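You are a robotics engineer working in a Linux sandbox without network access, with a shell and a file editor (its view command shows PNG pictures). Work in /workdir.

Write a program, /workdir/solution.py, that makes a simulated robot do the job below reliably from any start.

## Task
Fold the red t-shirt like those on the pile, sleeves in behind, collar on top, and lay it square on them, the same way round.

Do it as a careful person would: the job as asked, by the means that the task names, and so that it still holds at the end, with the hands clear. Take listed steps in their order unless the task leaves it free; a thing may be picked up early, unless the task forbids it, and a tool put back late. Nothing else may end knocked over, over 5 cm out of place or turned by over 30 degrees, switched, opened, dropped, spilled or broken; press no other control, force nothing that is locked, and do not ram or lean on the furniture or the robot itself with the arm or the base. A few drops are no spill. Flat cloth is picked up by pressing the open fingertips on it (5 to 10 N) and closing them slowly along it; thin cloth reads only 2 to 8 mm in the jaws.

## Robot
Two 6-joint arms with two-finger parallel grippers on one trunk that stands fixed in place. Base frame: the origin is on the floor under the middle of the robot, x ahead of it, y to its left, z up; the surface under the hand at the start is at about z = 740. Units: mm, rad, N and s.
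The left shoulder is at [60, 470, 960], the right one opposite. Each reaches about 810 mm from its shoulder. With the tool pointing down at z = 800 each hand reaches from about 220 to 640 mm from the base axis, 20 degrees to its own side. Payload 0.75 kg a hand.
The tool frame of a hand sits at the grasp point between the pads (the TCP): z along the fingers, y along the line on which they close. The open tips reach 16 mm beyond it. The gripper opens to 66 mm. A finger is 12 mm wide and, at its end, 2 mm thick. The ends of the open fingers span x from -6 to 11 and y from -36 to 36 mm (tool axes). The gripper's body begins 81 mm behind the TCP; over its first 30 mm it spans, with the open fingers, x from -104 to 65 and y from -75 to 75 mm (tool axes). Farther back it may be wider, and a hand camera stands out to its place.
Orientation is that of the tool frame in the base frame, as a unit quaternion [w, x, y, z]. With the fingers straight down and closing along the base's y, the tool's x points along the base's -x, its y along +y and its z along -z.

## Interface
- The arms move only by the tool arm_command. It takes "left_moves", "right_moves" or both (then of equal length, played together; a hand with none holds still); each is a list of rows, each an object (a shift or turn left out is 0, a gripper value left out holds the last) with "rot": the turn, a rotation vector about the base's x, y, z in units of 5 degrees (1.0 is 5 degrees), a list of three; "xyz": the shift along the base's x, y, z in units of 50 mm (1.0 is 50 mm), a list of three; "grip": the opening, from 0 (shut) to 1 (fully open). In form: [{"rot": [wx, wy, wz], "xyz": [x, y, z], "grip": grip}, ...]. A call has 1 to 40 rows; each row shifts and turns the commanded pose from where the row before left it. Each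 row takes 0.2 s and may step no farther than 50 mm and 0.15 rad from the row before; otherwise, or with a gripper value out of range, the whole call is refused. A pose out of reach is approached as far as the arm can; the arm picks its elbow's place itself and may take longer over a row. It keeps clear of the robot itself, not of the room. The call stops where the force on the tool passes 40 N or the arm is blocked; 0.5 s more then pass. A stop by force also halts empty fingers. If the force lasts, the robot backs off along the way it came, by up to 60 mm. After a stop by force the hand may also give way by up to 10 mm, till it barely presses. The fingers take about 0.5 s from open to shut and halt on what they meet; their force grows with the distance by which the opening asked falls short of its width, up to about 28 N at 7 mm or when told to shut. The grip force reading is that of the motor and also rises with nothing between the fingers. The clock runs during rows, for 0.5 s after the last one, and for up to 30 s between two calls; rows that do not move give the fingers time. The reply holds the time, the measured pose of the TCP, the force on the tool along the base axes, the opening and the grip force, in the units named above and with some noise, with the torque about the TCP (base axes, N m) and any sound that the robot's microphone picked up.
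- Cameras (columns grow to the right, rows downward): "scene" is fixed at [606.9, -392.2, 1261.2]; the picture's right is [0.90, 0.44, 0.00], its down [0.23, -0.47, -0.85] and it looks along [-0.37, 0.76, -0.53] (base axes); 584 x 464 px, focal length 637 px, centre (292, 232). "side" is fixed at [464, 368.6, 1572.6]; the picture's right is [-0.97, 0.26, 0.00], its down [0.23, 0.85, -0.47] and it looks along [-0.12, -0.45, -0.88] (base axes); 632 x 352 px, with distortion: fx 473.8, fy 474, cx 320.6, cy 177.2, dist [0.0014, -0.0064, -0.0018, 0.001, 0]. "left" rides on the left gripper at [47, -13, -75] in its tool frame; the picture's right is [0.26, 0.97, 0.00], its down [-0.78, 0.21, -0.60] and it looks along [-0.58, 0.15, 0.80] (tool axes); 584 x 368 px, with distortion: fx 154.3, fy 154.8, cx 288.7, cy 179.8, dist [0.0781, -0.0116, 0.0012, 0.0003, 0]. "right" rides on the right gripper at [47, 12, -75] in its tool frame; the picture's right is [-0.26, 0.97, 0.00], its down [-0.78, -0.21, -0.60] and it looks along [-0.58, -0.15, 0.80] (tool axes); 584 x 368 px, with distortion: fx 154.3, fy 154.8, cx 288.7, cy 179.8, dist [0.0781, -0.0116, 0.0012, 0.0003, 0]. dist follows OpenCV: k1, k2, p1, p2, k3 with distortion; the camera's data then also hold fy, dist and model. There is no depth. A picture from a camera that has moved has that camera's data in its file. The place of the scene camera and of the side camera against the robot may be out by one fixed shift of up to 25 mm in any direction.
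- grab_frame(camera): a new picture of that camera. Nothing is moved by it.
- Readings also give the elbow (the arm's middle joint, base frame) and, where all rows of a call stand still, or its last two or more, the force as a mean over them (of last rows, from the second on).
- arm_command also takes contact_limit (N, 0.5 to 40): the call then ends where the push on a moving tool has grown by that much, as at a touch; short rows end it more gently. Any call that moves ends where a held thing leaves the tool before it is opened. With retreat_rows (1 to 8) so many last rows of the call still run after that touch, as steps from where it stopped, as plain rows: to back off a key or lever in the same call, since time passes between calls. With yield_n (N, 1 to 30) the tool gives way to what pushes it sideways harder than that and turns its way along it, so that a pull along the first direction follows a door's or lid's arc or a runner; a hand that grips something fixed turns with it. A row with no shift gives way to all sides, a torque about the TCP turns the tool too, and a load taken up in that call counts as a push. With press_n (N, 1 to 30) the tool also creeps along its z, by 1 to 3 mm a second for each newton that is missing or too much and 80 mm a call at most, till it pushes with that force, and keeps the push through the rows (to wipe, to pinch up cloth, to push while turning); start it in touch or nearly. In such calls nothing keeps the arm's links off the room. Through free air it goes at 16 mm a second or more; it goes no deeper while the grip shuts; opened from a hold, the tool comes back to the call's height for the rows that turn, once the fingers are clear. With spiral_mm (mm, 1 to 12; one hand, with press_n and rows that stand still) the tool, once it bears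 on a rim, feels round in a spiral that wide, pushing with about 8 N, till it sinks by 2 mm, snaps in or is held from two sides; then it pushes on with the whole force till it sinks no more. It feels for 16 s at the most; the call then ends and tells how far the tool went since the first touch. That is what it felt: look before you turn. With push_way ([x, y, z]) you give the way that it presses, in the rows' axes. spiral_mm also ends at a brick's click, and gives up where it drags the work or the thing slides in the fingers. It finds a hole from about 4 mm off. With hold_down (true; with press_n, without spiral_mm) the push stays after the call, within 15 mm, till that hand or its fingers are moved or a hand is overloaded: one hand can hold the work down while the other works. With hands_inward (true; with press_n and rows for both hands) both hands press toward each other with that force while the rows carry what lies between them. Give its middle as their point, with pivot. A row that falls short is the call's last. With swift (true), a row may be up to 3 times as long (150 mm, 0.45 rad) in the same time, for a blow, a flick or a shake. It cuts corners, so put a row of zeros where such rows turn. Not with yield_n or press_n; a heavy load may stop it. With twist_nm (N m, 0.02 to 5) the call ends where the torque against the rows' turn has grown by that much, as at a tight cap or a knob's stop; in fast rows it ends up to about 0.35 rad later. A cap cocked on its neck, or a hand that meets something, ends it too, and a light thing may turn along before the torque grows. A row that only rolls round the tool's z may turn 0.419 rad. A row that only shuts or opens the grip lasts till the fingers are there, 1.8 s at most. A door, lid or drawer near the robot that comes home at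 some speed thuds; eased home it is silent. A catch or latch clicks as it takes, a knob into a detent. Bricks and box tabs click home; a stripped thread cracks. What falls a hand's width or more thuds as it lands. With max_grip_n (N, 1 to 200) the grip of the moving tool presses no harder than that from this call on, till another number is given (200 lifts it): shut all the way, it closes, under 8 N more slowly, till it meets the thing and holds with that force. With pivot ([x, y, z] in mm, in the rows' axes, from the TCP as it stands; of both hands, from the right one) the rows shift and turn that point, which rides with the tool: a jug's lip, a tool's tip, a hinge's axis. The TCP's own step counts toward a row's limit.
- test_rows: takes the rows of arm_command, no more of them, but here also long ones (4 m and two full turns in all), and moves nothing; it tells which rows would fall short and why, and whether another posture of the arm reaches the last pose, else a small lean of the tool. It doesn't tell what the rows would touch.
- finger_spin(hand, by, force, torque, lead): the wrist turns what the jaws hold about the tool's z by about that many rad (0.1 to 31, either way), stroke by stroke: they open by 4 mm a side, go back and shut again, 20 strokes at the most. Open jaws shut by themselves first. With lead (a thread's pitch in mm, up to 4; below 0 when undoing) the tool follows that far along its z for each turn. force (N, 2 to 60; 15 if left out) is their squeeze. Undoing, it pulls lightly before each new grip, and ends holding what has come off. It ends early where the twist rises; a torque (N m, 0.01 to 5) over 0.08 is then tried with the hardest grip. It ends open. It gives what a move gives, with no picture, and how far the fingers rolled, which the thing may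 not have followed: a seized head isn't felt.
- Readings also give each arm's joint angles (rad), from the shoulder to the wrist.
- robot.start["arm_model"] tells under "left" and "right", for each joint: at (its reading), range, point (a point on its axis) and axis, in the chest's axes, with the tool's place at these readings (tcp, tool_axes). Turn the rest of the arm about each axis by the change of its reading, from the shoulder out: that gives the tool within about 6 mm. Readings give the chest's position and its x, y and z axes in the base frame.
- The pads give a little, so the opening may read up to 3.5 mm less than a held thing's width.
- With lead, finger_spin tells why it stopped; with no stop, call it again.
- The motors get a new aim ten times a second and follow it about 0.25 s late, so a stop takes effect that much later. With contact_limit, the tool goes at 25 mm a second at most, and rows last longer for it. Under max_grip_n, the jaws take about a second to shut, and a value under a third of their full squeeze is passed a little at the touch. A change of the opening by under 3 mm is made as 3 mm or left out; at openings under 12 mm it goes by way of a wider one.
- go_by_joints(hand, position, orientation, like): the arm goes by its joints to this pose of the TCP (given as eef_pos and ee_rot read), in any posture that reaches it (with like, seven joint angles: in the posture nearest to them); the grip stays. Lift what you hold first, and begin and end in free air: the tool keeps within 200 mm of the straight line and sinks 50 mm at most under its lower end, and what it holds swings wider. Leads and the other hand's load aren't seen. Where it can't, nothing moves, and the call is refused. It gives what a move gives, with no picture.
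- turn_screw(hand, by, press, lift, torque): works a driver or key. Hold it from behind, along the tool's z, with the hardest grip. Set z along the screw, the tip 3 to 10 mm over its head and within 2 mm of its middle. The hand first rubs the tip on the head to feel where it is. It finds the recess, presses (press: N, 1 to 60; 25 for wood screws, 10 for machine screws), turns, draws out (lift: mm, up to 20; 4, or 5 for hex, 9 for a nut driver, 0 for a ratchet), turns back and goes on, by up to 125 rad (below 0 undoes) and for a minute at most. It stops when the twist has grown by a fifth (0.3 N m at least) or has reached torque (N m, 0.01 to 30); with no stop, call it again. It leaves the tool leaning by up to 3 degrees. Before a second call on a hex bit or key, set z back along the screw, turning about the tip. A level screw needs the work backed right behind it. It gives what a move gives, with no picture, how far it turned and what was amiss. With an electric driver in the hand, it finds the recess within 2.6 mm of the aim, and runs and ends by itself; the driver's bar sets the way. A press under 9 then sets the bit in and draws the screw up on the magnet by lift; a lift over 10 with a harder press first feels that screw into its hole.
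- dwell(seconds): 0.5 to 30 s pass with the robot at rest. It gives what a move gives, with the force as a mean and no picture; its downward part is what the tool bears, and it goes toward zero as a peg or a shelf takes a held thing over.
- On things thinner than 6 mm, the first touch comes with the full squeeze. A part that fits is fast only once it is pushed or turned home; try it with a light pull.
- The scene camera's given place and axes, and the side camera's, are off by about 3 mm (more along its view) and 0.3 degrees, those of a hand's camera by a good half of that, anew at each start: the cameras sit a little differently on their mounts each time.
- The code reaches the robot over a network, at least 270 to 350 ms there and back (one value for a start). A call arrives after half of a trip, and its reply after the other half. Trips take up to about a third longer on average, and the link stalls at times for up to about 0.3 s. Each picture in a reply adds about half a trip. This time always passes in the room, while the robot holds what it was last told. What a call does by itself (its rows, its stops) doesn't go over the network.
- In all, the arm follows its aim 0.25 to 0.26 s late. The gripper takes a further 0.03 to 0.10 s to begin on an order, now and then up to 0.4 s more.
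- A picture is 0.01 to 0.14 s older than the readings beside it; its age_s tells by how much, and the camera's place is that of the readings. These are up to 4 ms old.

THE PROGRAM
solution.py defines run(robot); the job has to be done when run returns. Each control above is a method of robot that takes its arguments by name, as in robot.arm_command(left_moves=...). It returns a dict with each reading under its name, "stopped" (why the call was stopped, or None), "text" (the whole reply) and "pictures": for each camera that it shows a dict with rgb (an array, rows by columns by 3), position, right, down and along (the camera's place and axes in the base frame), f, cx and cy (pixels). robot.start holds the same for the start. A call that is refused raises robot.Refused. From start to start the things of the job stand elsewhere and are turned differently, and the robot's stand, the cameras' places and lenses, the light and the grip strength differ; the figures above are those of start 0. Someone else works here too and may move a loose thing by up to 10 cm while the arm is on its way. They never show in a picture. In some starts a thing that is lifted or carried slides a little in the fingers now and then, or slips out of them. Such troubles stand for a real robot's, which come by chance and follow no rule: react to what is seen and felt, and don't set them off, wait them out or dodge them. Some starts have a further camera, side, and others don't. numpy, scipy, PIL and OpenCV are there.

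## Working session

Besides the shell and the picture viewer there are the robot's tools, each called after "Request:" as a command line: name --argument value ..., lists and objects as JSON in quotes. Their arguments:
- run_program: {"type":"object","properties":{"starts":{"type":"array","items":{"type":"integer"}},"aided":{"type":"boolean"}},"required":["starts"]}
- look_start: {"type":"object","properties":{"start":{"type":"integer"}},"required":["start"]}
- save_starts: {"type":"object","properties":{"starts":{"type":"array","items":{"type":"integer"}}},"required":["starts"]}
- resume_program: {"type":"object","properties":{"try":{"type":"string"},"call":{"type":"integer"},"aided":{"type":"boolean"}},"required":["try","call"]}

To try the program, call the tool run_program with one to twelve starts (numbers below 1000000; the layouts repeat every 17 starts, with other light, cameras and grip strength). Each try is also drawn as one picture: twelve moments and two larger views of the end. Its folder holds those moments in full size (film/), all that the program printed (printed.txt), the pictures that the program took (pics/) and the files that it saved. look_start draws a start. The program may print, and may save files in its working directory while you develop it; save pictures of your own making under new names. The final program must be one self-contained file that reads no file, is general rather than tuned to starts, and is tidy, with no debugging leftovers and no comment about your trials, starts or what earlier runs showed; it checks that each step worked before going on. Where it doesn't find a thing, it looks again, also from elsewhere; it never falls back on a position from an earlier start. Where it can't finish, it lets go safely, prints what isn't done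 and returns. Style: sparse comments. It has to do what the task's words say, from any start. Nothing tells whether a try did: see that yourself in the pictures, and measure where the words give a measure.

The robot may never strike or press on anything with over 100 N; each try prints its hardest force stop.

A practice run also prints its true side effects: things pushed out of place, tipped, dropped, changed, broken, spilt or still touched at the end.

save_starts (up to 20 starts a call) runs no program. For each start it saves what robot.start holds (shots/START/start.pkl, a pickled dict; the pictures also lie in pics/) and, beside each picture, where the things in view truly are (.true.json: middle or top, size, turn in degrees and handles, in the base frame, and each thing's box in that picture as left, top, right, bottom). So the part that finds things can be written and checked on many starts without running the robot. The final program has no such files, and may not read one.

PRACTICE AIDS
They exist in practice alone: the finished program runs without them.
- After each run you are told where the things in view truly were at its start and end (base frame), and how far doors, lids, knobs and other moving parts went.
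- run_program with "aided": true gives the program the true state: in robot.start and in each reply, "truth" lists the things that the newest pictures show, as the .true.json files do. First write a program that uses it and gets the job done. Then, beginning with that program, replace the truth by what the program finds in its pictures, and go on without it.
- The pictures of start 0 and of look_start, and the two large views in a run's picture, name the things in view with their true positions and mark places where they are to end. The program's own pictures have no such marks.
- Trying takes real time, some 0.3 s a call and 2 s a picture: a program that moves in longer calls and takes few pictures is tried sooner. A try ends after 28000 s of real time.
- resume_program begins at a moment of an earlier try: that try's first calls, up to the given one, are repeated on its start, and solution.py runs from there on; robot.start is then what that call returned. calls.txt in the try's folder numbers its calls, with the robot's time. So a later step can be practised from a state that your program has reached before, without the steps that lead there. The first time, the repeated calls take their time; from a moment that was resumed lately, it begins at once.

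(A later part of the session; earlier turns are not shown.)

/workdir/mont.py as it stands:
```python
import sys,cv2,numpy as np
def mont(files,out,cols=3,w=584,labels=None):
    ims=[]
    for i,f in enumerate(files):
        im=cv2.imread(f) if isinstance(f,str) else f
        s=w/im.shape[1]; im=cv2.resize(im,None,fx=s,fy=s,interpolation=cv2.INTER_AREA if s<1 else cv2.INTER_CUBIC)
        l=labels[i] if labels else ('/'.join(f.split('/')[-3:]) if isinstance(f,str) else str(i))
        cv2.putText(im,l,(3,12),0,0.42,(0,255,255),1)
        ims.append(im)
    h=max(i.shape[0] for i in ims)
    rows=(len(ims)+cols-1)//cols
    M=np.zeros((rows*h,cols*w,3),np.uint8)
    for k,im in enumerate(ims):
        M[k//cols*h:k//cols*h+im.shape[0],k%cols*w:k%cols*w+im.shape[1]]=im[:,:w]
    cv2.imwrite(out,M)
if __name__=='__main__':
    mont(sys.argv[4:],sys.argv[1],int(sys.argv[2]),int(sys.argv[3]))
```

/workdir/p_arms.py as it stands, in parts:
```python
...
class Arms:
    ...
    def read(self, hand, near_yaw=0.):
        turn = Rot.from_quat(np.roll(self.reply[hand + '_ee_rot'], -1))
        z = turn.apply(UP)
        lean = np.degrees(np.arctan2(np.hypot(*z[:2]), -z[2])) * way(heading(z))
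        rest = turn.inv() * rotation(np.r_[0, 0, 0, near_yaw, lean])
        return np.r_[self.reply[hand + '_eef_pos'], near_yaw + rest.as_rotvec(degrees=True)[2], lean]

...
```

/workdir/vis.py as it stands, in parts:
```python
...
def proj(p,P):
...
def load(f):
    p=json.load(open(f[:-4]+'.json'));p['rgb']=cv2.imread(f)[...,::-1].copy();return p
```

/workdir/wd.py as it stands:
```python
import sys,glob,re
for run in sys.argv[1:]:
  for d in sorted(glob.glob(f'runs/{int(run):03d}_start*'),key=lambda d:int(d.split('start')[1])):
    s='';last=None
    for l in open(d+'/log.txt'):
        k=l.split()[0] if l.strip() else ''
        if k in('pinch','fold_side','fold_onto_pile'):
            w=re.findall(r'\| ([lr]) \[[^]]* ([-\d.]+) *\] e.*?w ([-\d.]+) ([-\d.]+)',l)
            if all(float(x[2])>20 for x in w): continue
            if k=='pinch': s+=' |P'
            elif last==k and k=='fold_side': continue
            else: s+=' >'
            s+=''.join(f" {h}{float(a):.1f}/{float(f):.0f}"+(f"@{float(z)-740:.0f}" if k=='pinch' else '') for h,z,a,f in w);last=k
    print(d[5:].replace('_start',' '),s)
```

View /workdir/v/a.png

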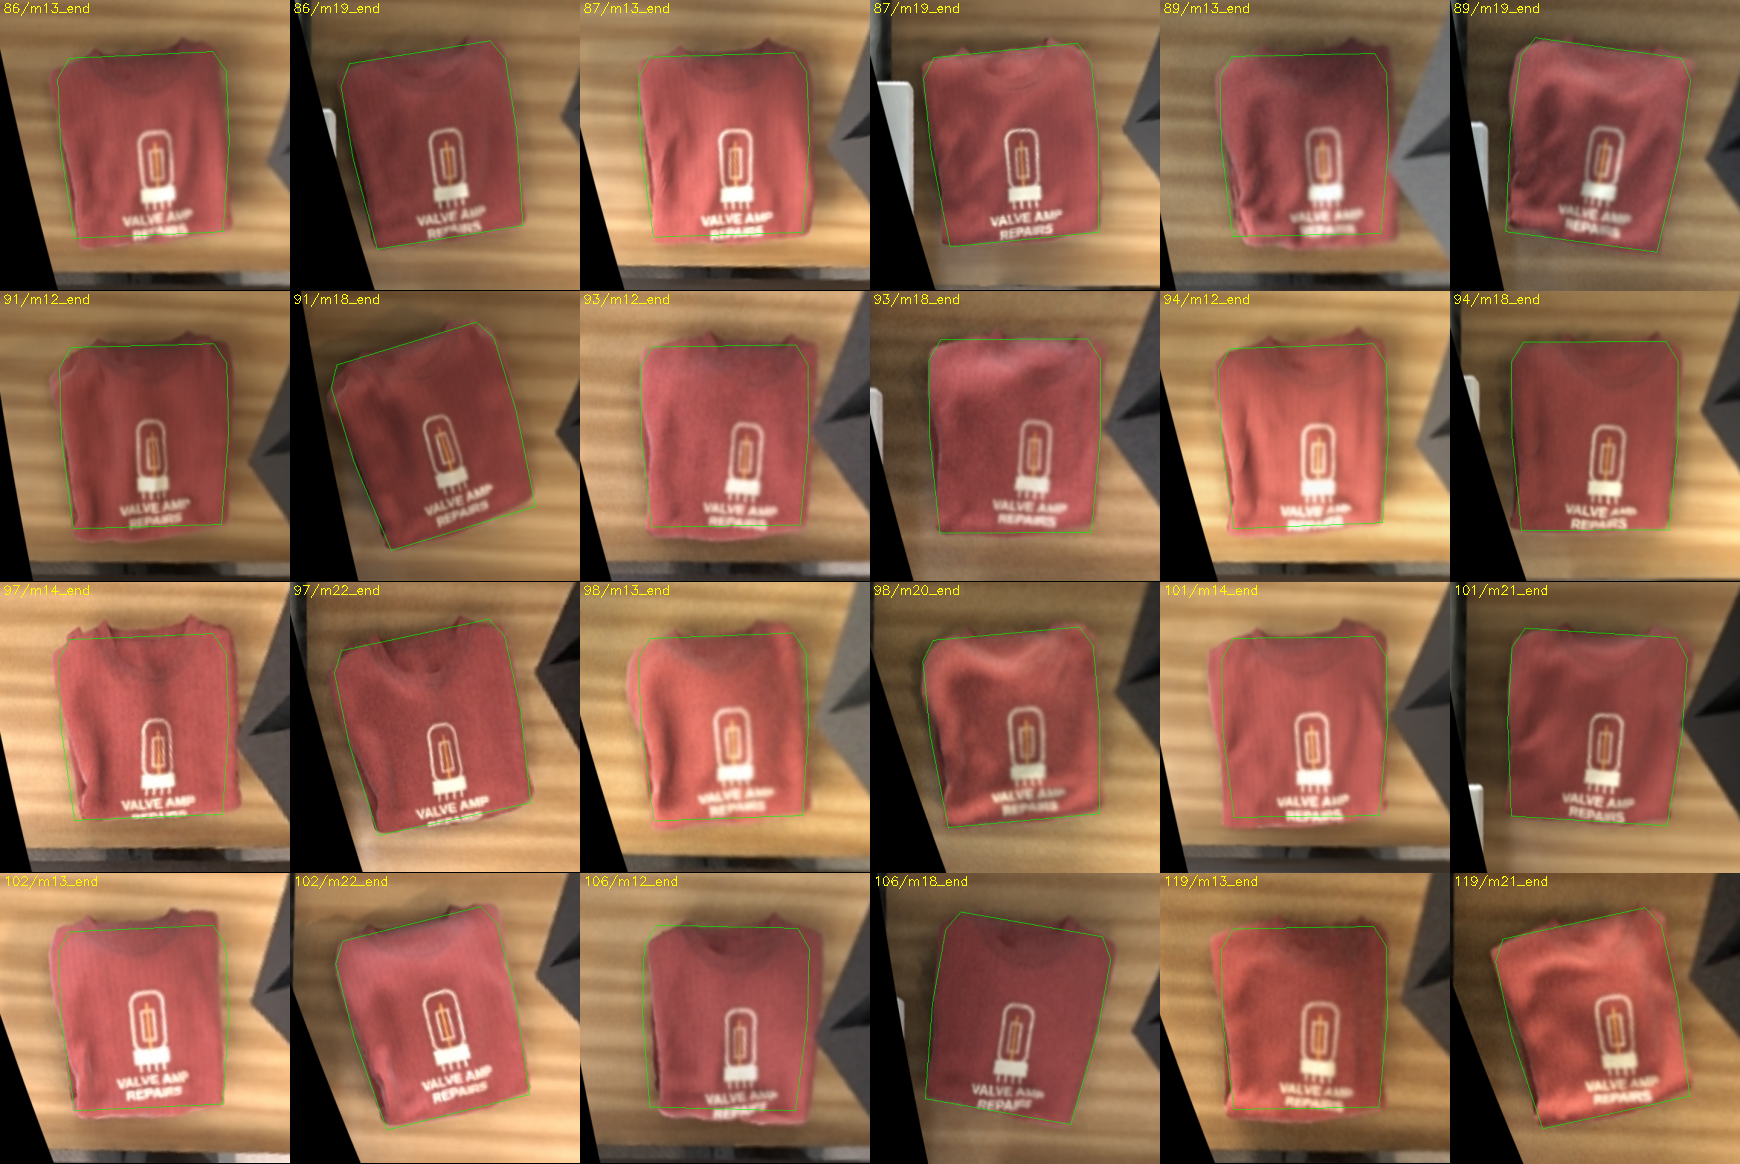

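```bash
cd /workdir && python3 wd.py 26 | cut -c1-250; grep -h "pinch\|fold_side" runs/028_start91/log.txt | cut -c1-330; grep ERR runs/028*/log.txt | cut -c1-150
```

```text
026 51  |P l4.2/32@18 r3.4/30@20 |P l4.2/32@47 r3.1/29@45 > l4.2/32 r3.1/30 |P l3.1/28@18 r1.8/32@19 |P l3.1/28@41 r1.8/32@29 > l3.1/28 r1.8/32 |P l6.8/10@17 r3.4/32@24 |P l6.2/9@25 r3.4/32@45 |P r3.4/32@45 |P r3.6/32@24 |P r3.6/32@44 |P r3.6/32@45 |
026 55  |P l3.4/32@19 r3.1/33@18 |P l3.4/34@52 r2.9/33@41 > l3.4/33 r2.9/33 |P l3.4/33@18 r2.9/32@19 |P l3.4/33@42 r2.9/33@30 > l3.4/33 r2.9/33 |P l6.9/10@23 r11.8/0@22 |P l5.9/33@22 r6.5/17@22 |P l5.9/34@32 r6.5/18@43 > l5.7/33 r6.1/15 > l5.7/33 r5.
026 57  |P l3.8/33@18 r3.0/32@18 |P l3.8/33@47 r3.0/33@40 > l3.8/33 r3.0/33 |P l3.0/33@17 r3.5/33@18 |P l3.0/33@42 r3.5/34@30 > l3.0/33 r3.5/33 |P l10.8/0@16 r11.5/0@21 |P l11.2/0@16 r11.2/0@22 |P l7.5/4@17 r6.2/20@22 |P l7.5/4@17 r10.0/6@22 |P l7.5/
026 62  |P l3.6/21@18 r4.3/7@17 |P l3.6/22@48 r4.0/6@42 > l3.5/22 r4.0/6 |P l3.6/21@18 r3.2/21@17 |P l3.6/21@43 r3.2/21@32 > l3.6/21 r3.2/21 |P l7.5/12@24 r7.8/13@17 |P l7.5/12@36 r7.4/12@39 > l7.4/11 r7.2/12 > l7.3/12 r7.2/12
026 65  |P l6.5/4@19 r3.4/23@18 |P l3.7/22@50 r3.4/23@42 > l3.7/23 r3.4/23 |P l5.8/5@18 r3.4/24@18 |P l3.4/23@44 r3.4/23@34 > l3.4/23 r3.4/23 |P l8.2/8@21 r6.8/9@20 |P l8.2/8@34 r6.8/10@39 > l7.8/7 r6.5/9 > l7.8/7 r6.5/9
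026 67  |P l3.2/34@18 r6.4/5@18 |P l3.2/33@50 r3.2/33@42 > l3.2/33 r3.2/33 |P l3.2/34@18 r6.0/5@18 |P l3.2/34@44 r3.2/33@32 > l3.2/33 r3.2/33 |P l11.2/1@25 r11.2/3@20 |P l5.2/33@25 r6.4/15@19 |P l5.2/33@34 r6.4/15@39 > l4.8/33 r6.4/15 > l4.8/33 r6.0/
026 68  |P l7.3/3@18 r3.1/28@20 |P l3.0/28@50 r3.1/28@46 > l2.9/28 r3.1/28 |P l2.9/33@18 r5.0/6@19 |P l2.9/33@43 r4.6/5@35 > l2.9/33 r4.6/4 |P l7.6/9@16 r3.1/33@26 |P l7.3/8@25 r3.1/33@42 |P r3.1/33@42 |P r7.2/11@27 |P r6.6/9@45 > l7.2/8 r6.3/8 > l7.
026 72  |P l3.2/23@19 r3.2/24@18 |P l3.2/22@49 r3.2/23@41 > l3.2/23 r3.2/23 |P l5.6/3@18 r2.3/22@19 |P l3.8/23@43 r2.3/22@32 > l3.8/23 r2.3/22 |P l17.6/2@23 r16.9/0@20 |P l4.9/5@23 r4.3/4@20 |P l4.3/4@35 r4.1/4@40 |P l4.3/3@34 r4.1/4@41 |P l7.6/12@21
026 74  |P l3.6/33@18 r3.2/33@18 |P l3.6/33@48 r3.2/33@43 > l3.6/33 r3.2/33 |P l3.2/33@18 r3.2/33@18 |P l3.2/33@42 r3.2/33@31 > l3.2/33 r3.2/33 |P l7.2/14@16 r6.8/14@21 |P l7.2/13@24 r6.8/14@38 > l6.8/13 r6.4/12 > l6.8/12 r6.4/12
026 79  |P l3.6/31@18 r3.2/30@18 |P l3.6/31@50 r3.2/31@44 > l3.6/31 r3.2/32 |P l6.7/0@18 r7.4/1@18 |P l3.6/19@18 r4.6/4@18 |P l3.6/19@42 r4.6/4@34 > l3.6/19 r4.6/4 |P l6.8/10@24 r7.4/15@17 |P l6.7/9@35 r7.2/14@38 > l6.5/9 r7.0/14 > l6.7/9 r6.8/13
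026 82  |P l3.3/33@19 r3.3/33@18 |P l3.1/33@50 r3.1/33@44 > l3.1/34 r3.1/33 |P l3.4/33@18 r3.6/33@18 |P l3.4/33@42 r3.4/33@35 > l3.4/33 r3.4/33 |P l6.6/12@21 r7.8/13@20 |P l6.5/12@28 r7.6/13@40 > l6.3/11 r7.3/12 > l6.3/12 r7.2/11
026 85  |P l3.2/33@18 r2.0/33@20 |P l3.2/32@47 r2.0/33@43 > l3.2/33 r2.0/33 |P l3.2/33@18 r3.2/32@20 |P l3.2/33@40 r3.2/33@31 > l3.2/33 r3.2/33 |P l6.0/11@16 r4.0/33@26 |P l4.8/33@25 r4.0/33@47 |P r4.0/32@48 |P r6.8/16@26 |P r6.4/15@44 > l4.8/34 r6.4
  pinch        t=35.7 real=132  | l [354.5 290.2 757.4] e[-1.4 -4.8  5.4] Fz 10.9 w 45.9 0.5 | r [ 361.3 -128.5  758.5] e[2.1 2.5 6.5] Fz 20.7 w 46.5 1.0
  pinch        t=39.3 real=215 stopped in row 8 (left hand): the held thing left the tool; the commanded pose is now the measured one | l [354.2 290.1 757.9] e[-1.7 -4.9  8.3] Fz 5.9 w 11.2 0.0 | r [ 359.6 -129.2  758.7] e[0.4 1.8 9.1] Fz 5.8 w 6.8 0.1
  pinch        t=45.6 real=339  | l [356.2 288.6 757.8] e[ 2.  -1.5  0.5] Fz 10.5 w 6.2 9.2 | r [ 362.4 -126.5  758.5] e[2.8 2.7 0.4] Fz 8.7 w 3.1 27.5
  pinch        t=47.4 real=392  | l [348.8 292.2 787.6] e[ -7.4   3.6 -15.2] Fz -4.4 w 4.3 28.8 | r [ 356.3 -132.6  780.9] e[ -6.1  -6.1 -22.6] Fz -2.7 w 3.1 27.3
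  fold_side    t=50.0 real=459  | l [503.  299.5 940.6] e[-2.9 -0.7 -5.4] Fz -2.7 w 4.3 29.0 | r [ 506.9 -131.4  938.9] e[-2.3  2.5 -7.1] Fz -2.8 w 3.1 27.3
  fold_side    t=53.0 real=525  | l [309.8 300.3 775.5] e[-1.1  1.6 -8.5] Fz -2.4 w 4.3 29.1 | r [ 313.7 -139.4  767.7] e[ -0.5  -4.  -16.3] Fz -2.4 w 3.1 26.8
  pinch        t=71.6 real=626  | l [476.2 297.6 757.9] e[ 4.2 -2.4  5.9] Fz 12.9 w 46.5 1.0 | r [ 485.3 -123.1  758.6] e[2.4 2.8 6.6] Fz 16.2 w 45.9 0.8
  pinch        t=80.8 real=735  | l [474.9 296.9 757.9] e[ 2.9 -3.1  8.3] Fz 9.0 w 5.9 5.5 | r [ 483.8 -122.9  758.4] e[0.9 3.  8.8] Fz 8.3 w 5.9 4.9
  pinch        t=82.7 real=755  | l [466.3 300.7 780.2] e[ -8.6   3.8 -22.7] Fz -3.7 w 5.3 3.8 | r [ 475.2 -129.3  773.3] e[ -8.6  -6.4 -30.1] Fz -3.6 w 3.1 29.0
  fold_side    t=85.1 real=783  | l [340.4 299.8 934.2] e[  3.5  -0.7 -11.8] Fz -1.1 w 5.3 4.3 | r [ 351.6 -131.9  927.4] e[  3.5   1.5 -18.6] Fz -1.2 w 3.1 29.1
  fold_side    t=88.0 real=812  | l [485.8 302.7 779.3] e[-6.  -1.8 -4.7] Fz 1.0 w 5.3 4.1 | r [ 500.3 -128.4  779.3] e[-2.7  1.  -4.7] Fz 1.2 w 3.1 29.5
  pinch        t=202.8 real=1076  | l [443.9 -12.  756.6] e[ 0.3 -2.4  4.5] Fz 6.6 w 59.8 0.1 | r [ 438.4 -114.1  761.1] e[0.1 5.8 9. ] Fz 16.3 w 60.5 1.0
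  pinch        t=217.4 real=1321  | l [446.5 -15.6 756. ] e[ 2.9 -6.   6.7] Fz 8.7 w 7.8 15.1 | r [ 440.2 -115.   760.8] e[ 1.9  4.9 11.5] Fz 8.8 w 6.5 15.1
  pinch        t=219.2 real=1358  | l [437.6  -6.3 764.3] e[ -8.9   9.3 -36.7] Fz -4.1 w 6.5 11.6 | r [ 432.9 -121.4  779.4] e[ -7.3  -6.4 -26.4] Fz -4.0 w 6.2 14.3
runs/028_start101/log.txt:ERR {'left': array([-2.8, -0.5,  3.6]), 'right': array([-0. , -0.8,  2.3])}
runs/028_start102/log.txt:ERR {'left': array([-0.2, -2. , -5.3]), 'right': array([ 6. ,  1.4, -3.6])}
runs/028_start106/log.txt:ERR {'left': array([0.8, 3.3, 3.1]), 'right': array([ 2.9, -1.1,  5. ])}
runs/028_start119/log.txt:ERR {'left': array([ 0. , -2.1, -5.8]), 'right': array([ 6.1,  1.3, -4.2])}
runs/028_start86/log.txt:ERR {'left': array([ 5.5, -1. , -0.8]), 'right': array([-1.1, -1.3,  2.2])}
runs/028_start87/log.txt:ERR {'left': array([ 1.1, -0.2, -0.8]), 'right': array([ 0.6, -0.1, -3.9])}
runs/028_start89/log.txt:ERR {'left': array([0.1, 3.5, 2.8]), 'right': array([ 2.1, -0.8,  4.7])}
runs/028_start91/log.txt:ERR {'left': array([2.8, 1.2, 3.1]), 'right': array([ 0.1,  0.4, -4.3])}
runs/028_start93/log.txt:ERR {'left': array([-2.3,  0.6,  0.4]), 'right': array([ 0.2,  0.3, -3. ])}
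runs/028_start94/log.txt:ERR {'left': array([ 2.9, -2.1, -1.8]), 'right': array([-3.9, -1.5, -6.2])}
runs/028_start97/log.txt:ERR {'left': array([2.3, 1.8, 1.2]), 'right': array([-4.9, -0.1,  0.4])}
runs/028_start98/log.txt:ERR {'left': array([ 0.7, -1.1, -2.7]), 'right': array([ 1.8,  1.1, -2.2])}
```

```bash
cd /workdir && cat endv.py; ls runs/028_start89 runs/028_start89/film | head -60; python3 - <<'E'
from PIL import Image
ims=[]
for s in (89,102,93,97):
    im=Image.open(f'runs/028_start{s}/film.png');print(im.size);ims.append(im)
E
```

```text
import sys,glob,re,os,cv2,numpy as np
from vis import *
from mont import mont
# endv.py run : close-ups of the last side and scene pictures around the pile
run=int(sys.argv[1]);ims=[];lab=[];N=330
for d in sorted(glob.glob(f'runs/{run:03d}_start*'),key=lambda d:int(d.split('start')[1])):
    L=[l for l in open(d+'/log.txt') if l.startswith('PILE')]
    x,y=[float(t) for t in L[-1].split('[')[1].split(']')[0].split()[:2]]
    for cam in ('left','side','scene'):
        P=sorted(glob.glob(f'{d}/pics/*_{cam}.png'))
        if not P: ims.append(np.zeros((N,N,3),'u1'));lab.append('');continue
        g=P[-1];p=load(g);C=np.array([x,y,785],float);u,v=proj(p,C);R=p['f']*175/np.linalg.norm(C-p['position'])
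        M=np.array([[2*R/N,0,u-R],[0,2*R/N,v-R]],float);ims.append(cv2.warpAffine(p['rgb'][...,::-1].copy(),M,(N,N),flags=cv2.INTER_CUBIC|cv2.WARP_INVERSE_MAP));lab.append(d.split('start')[1]+' '+cam)
mont(ims,'v/a.png',6,N,lab)
runs/028_start89:
calls.txt
film
film.png
log.txt
m00_f0.png
m01_pile.png
m02_f0.png
m03_f0.png
m04_f1.png
m05_f2.png
m06_f2.png
m07_pile.png
m08_pile.png
m09_pile.png
m10_pile.png
m11_pile.png
m12_f2.png
m13_end.png
m14_pile.png
m15_pile.png
m16_pile.png
m17_pile.png
m18_pile.png
m19_end.png
pics
printed.txt
solution.py

runs/028_start89/film:
00_0s.png
01_23s.png
02_50s.png
03_93s.png
04_122s.png
05_155s.png
06_176s.png
07_211s.png
08_257s.png
09_292s.png
10_312s.png
11_330s.png
(1280, 1000)
(1280, 1000)
(1280, 1000)
(1280, 1000)
```

View /workdir/runs/028_start102/film.png

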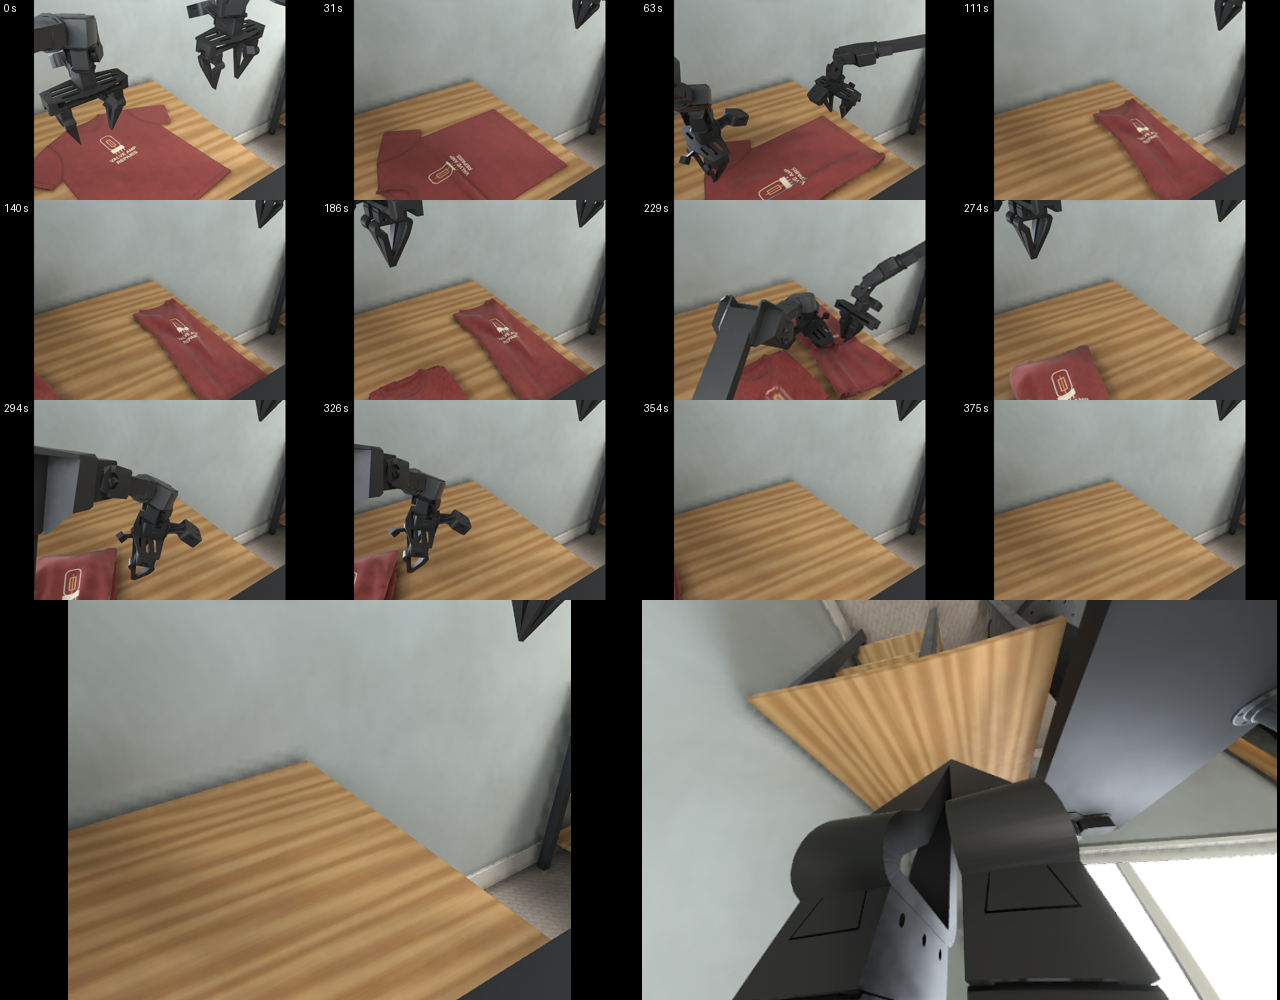

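```bash
cd /workdir && cat > endw.py <<'E'
import sys,glob,re,os,cv2,numpy as np
from vis import *
from mont import mont
# endw.py run [starts]: oblique close-ups (side/scene) right after the lay
run=int(sys.argv[1]);ims=[];lab=[];N=400
for d in sorted(glob.glob(f'runs/{run:03d}_start*'),key=lambda d:int(d.split('start')[1])):
    L=open(d+'/log.txt').read().split('\n')
    k=[i for i,l in enumerate(L) if 'trace_end' in l][0]
    l=[l for l in L[:k] if l.startswith('PILE')][-1]
    x,y=[float(t) for t in l.split('[')[1].split(']')[0].split()[:2]]
    P=sorted(glob.glob(f'{d}/pics/*.png'))
    # the pictures after the two taken with the cloth hanging
    names=[p.split('_')[-1][:-4] for p in P]
    idx=[i for i in range(len(P)-2) if names[i]=='scene' and names[i+1] in('side','scene') and names[i-1]=='scene' and names[i-2]!='scene' or False]
    idx=[i for i in range(3,len(P)-4) if names[i]=='scene' and names[i+1] in ('side','scene') and names[i+2]=='left' and names[i-1]=='scene']
    i=idx[-1] if len(sys.argv)<3 else idx[int(sys.argv[2])]
    for g in P[i+2:i+7]:
        if g.endswith(('left.png','right.png')): continue
        p=load(g);C=np.array([x,y,785],float);u,v=proj(p,C);R=p['f']*175/np.linalg.norm(C-p['position'])
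        M=np.array([[2*R/N,0,u-R],[0,2*R/N,v-R]],float);ims.append(cv2.warpAffine(p['rgb'][...,::-1].copy(),M,(N,N),flags=cv2.INTER_CUBIC|cv2.WARP_INVERSE_MAP));lab.append(d.split('start')[1]+' '+g.split('/')[-1]);break
mont(ims,'v/a.png',4,N,lab)
E
python3 endw.py 28
```

```text
(no output)
```

View /workdir/v/a.png

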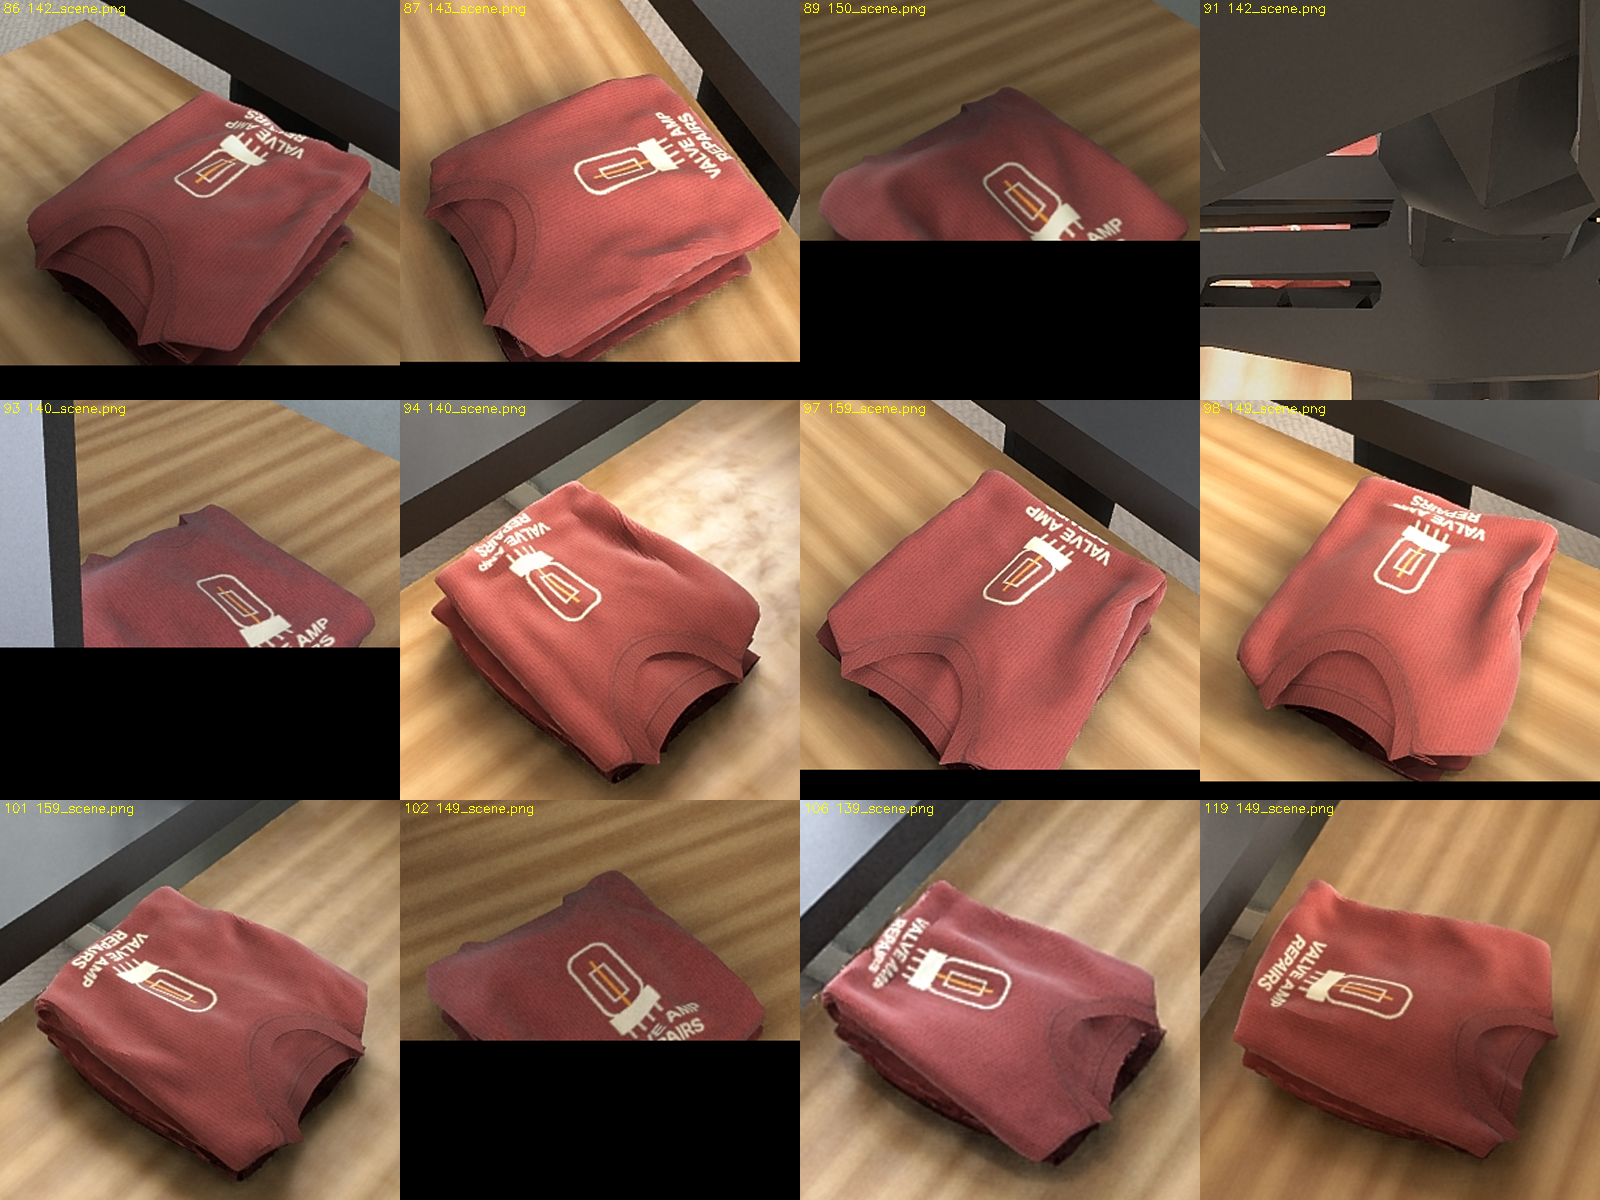

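```bash
cd /workdir && python3 - <<'E'
import glob,numpy as np
np.set_printoptions(suppress=True,precision=0,linewidth=200)
for run in (24,26,28):
  for d in sorted(glob.glob(f'runs/{run:03d}_start*'),key=lambda d:int(d.split('start')[1])):
    L=open(d+'/log.txt').read().split('\n');k=[i for i,l in enumerate(L) if 'trace_end' in l][0]
    g=lambda l:np.array(l.split('[')[1].split(']')[0].split(),float)
    a=g([l for l in L[:k] if l.startswith('PILE')][-1]);B=[l for l in L[k:] if l.startswith('PILE')];b=g(B[0]);e=g(B[-1])
    print(d[5:],a[3:],b-a,B[0].split('[')[2].split(']')[0],'end',e[3:],L[k][16:],'|',[l for l in L if 'trace_end' in l][-1][16:], len(B))
E
```

```text
024_start34 [225. 210.] [-0.  4.  6. 21. -1.] 0.97, 0.99 end [242. 211.]  [21.1  5.6 13.4 -4.7] stray 0.0 |  [12.2  0.6  3.4  1.5] stray 0.0 8
024_start37 [224. 210.] [-6. -2.  3.  8.  3.] 0.99, 0.99 end [232. 209.]  [ 2.5 -5.4 10.9 10.2] stray 0.0 |  [3.9 2.4 0.1 1.2] stray 0.0 5
024_start38 [227. 200.] [-6.  1.  3. 11.  3.] 0.96, 1.0 end [239. 216.]  [ 1.  -3.8 16.9 31.1] stray 0.0 |  [ 2.   2.6  2.3 -3.3] stray 8.0 5
024_start39 [227. 209.] [-3. -1.  4.  9.  0.] 0.97, 1.0 end [233. 208.]  [ 1.1 -6.4 13.3  9.3] stray 0.0 |  [ 0.6 -3.8  1.4  0.2] stray 0.0 8
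024_start40 [230. 205.] [-5. -2.  3.  4. 10.] 0.95, 1.0 end [233. 221.]  [-2.2 -9.   9.2 25. ] stray 0.0 |  [2.1 9.3 1.7 2.4] stray 0.0 5
024_start41 [222. 211.] [-5. -5.  6. 11.  5.] 0.99, 0.99 end [233. 214.]  [ 6.8  3.6 15.2  8.7] stray 0.0 |  [3.9 1.4 3.2 1.3] stray 0.0 6
024_start44 [224. 211.] [-4. -6.  3.  9.  5.] 0.98, 0.99 end [233. 210.]  [ 3.4 -7.2  9.8 17.2] stray 0.0 |  [2.9 2.  0.5 3.5] stray 0.0 5
024_start45 [225. 205.] [-7. -3.  1.  7.  8.] 0.98, 1.0 end [232. 217.]  [-1.1 -3.2 10.5 30.2] stray 0.0 |  [3.5 5.8 1.6 0.7] stray 0.0 5
024_start47 [228. 213.] [-4. -6.  3.  8.  8.] 0.98, 1.0 end [232. 216.]  [ 0.6 -2.3  9.1 11. ] stray 0.0 |  [ 2.7 -1.4  1.5  0.8] stray 0.0 7
024_start48 [224. 211.] [-3. -3.  5.  7.  8.] 0.98, 1.0 end [228. 219.]  [ 1.3  0.4 10.2 11.5] stray 0.0 |  [ 2.6 -1.1  1.4  2.6] stray 0.0 6
024_start49 [222. 210.] [-5. -3.  4. 12.  0.] 0.98, 0.98 end [233. 209.]  [ 0.2 -4.6 20.2 10.5] stray 0.0 |  [ 3.  -0.8  0.9  1.5] stray 0.0 5
024_start50 [222. 213.] [-3. -1.  4. 12.  7.] 0.99, 0.99 end [229. 217.]  [ 4.8  8.  11.6  4.7] stray 0.0 |  [2.5 4.2 0.6 1.1] stray 0.0 6
026_start51 [225. 205.] [-8.  3.  4. 10.  4.] 0.98, 1.0 end [233. 216.]  [ 0.5 11.  22.5  2.8] stray 0.0 |  [3.8 0.8 5.6 2.7] stray 0.0 8
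026_start55 [222. 211.] [-6. -0.  3. 12. -2.] 0.95, 0.99 end [235. 203.]  [ -0.3 -11.9  13.2  12.7] stray 0.0 |  [ 2.3 -3.5  1.6 -1.1] stray 0.0 5
026_start57 [226. 211.] [ 9.  8.  2.  5. -7.] 0.96, 0.98 end [235. 213.]  [45.  -4.9 -2.9  1. ] stray 0.0 |  [29.6  2.3  1.9  0.5] stray 0.0 5
026_start62 [226. 205.] [-10.  -0.   2.   8.   0.] 0.99, 0.99 end [233. 210.]  [-3.3 -4.3 15.4 26.2] stray 0.0 |  [3.8 1.7 2.4 0.4] stray 0.0 5
026_start65 [222. 211.] [-4. -2.  5. 11.  3.] 0.99, 0.99 end [234. 208.]  [ 5.5 -3.5 13.9  7.2] stray 1.5 |  [ 3.3 -4.   1.9  1.1] stray 0.0 6
026_start67 [224. 212.] [-5. -2.  3. 14.  2.] 0.98, 0.99 end [233. 208.]  [ 2.3 -3.7 13.7  6.3] stray 0.0 |  [ 2.4  0.2  1.4 -1.4] stray 0.0 6
026_start68 [227. 214.] [-12.  -4.   0.  12.   3.] 0.99, 0.99 end [239. 220.]  [-2.6  4.1 21.3 18.4] stray 0.0 |  [ 4.7  3.7 -0.  -1.6] stray 0.0 8
026_start72 [221. 208.] [-8.  6.  4. 10. -8.] 0.98, 0.94 end [238. 203.]  [-0.  -8.4 10.2 19.3] stray 0.5 |  [ 5.2 -2.2 20.9  1.9] stray 0.0 5
026_start74 [226. 204.] [-5.  2.  1.  9.  2.] 0.94, 0.99 end [235. 209.]  [-1.3 -7.2 12.7 16.1] stray 0.0 |  [ 2.   0.7  0.9 -4.8] stray 0.0 5
026_start79 [228. 201.] [-7.  1.  2.  5.  8.] 0.97, 0.99 end [233. 214.]  [-2.4 -2.2 11.4 33.9] stray 0.0 |  [ 0.2  3.3  1.4 -2. ] stray 0.0 5
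026_start82 [222. 209.] [-4. -5.  1. 12.  7.] 0.98, 0.99 end [232. 207.]  [ 4.4 -3.4 12.2 12.3] stray 0.0 |  [ 3.7 -1.6  1.8  1.2] stray 4.0 6
026_start85 [223. 213.] [-11.   3.  -2.  22. -10.] 0.99, 0.99 end [244. 203.]  [ 3.7  0.1 25.2 -5.2] stray 0.0 |  [ 3.3 -3.8  4.1 -0.6] stray 0.0 9
028_start86 [224. 209.] [-2.  2.  5. 10. -3.] 0.99, 1.0 end [233. 207.]  [ 4.2 -2.4 11.7 -0.8] stray 0.0 |  [ 1.9 -2.4  0.9 -0.1] stray 0.0 5
028_start87 [223. 209.] [-1.  0.  2. 14.  1.] 0.97, 1.0 end [236. 210.]  [ 5.8 -6.   8.1  6.3] stray 0.0 |  [ 2.3 -3.1  2.8  1.2] stray 0.0 5
028_start89 [223. 208.] [-6. -1.  4. 15.  5.] 0.97, 0.98 end [243. 213.]  [ 7.  -7.  16.7 13.1] stray 0.0 |  [ 2.7 -2.9  3.3  0.1] stray 0.0 5
028_start91 [225. 208.] [-5.  4.  3. 14. -1.] 0.99, 0.96 end [240. 211.]  [ 3.6 -3.2 17.2  8.5] stray 0.0 |  [2.6 8.1 2.6 2.9] stray 0.0 5
028_start93 [224. 208.] [-5.  0.  0. 16.  4.] 0.99, 0.97 end [240. 213.]  [ 8.3 -1.1 17.  16.5] stray 0.0 |  [ 3.1 -0.4  2.2 -0.6] stray 0.0 5
028_start94 [223. 208.] [-1.  2.  1. 15. -1.] 0.98, 0.99 end [234. 207.]  [ 9.8 -0.6 10.4 -1.6] stray 0.0 |  [ 2.4  1.9  2.  -1.9] stray 0.0 5
028_start97 [224. 208.] [6. 0. 2. 9. 7.] 0.98, 0.99 end [233. 217.]  [12.1 -7.2  0.8 16. ] stray 0.0 |  [ 2.2 -0.5  1.   1.6] stray 0.0 7
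028_start98 [227. 209.] [-0.  6.  4.  8.  2.] 0.98, 0.99 end [233. 212.]  [ 4.8  2.1  6.5 -0.8] stray 0.0 |  [ 3.1  2.   1.3 -1.7] stray 0.0 6
028_start101 [222. 204.] [-2.  6.  3. 14. 12.] 0.99, 1.0 end [234. 218.]  [ 5.6 11.3 13.1  1. ] stray 0.0 |  [ 1.6 -1.8  1.1 -1.2] stray 0.0 6
028_start102 [222. 208.] [-0.  4.  3. 15. -3.] 0.97, 0.99 end [240. 206.]  [12.   0.  10.5 -6.6] stray 0.0 |  [ 2.5 -4.7  1.5 -0.5] stray 0.0 8
028_start106 [226. 205.] [-5. -0.  1. 13. -0.] 0.94, 1.0 end [236. 208.]  [  0.3 -11.5  15.2  17.9] stray 0.0 |  [ 2.4 -0.8  0.9 -2. ] stray 0.0 5
028_start119 [224. 204.] [-4.  2.  1. 19.  1.] 0.99, 0.99 end [240. 211.]  [ 7.2 -0.1 15.3  1.2] stray 0.0 |  [ 3.4 -6.8  1.9 -2.5] stray 0.0 7
```

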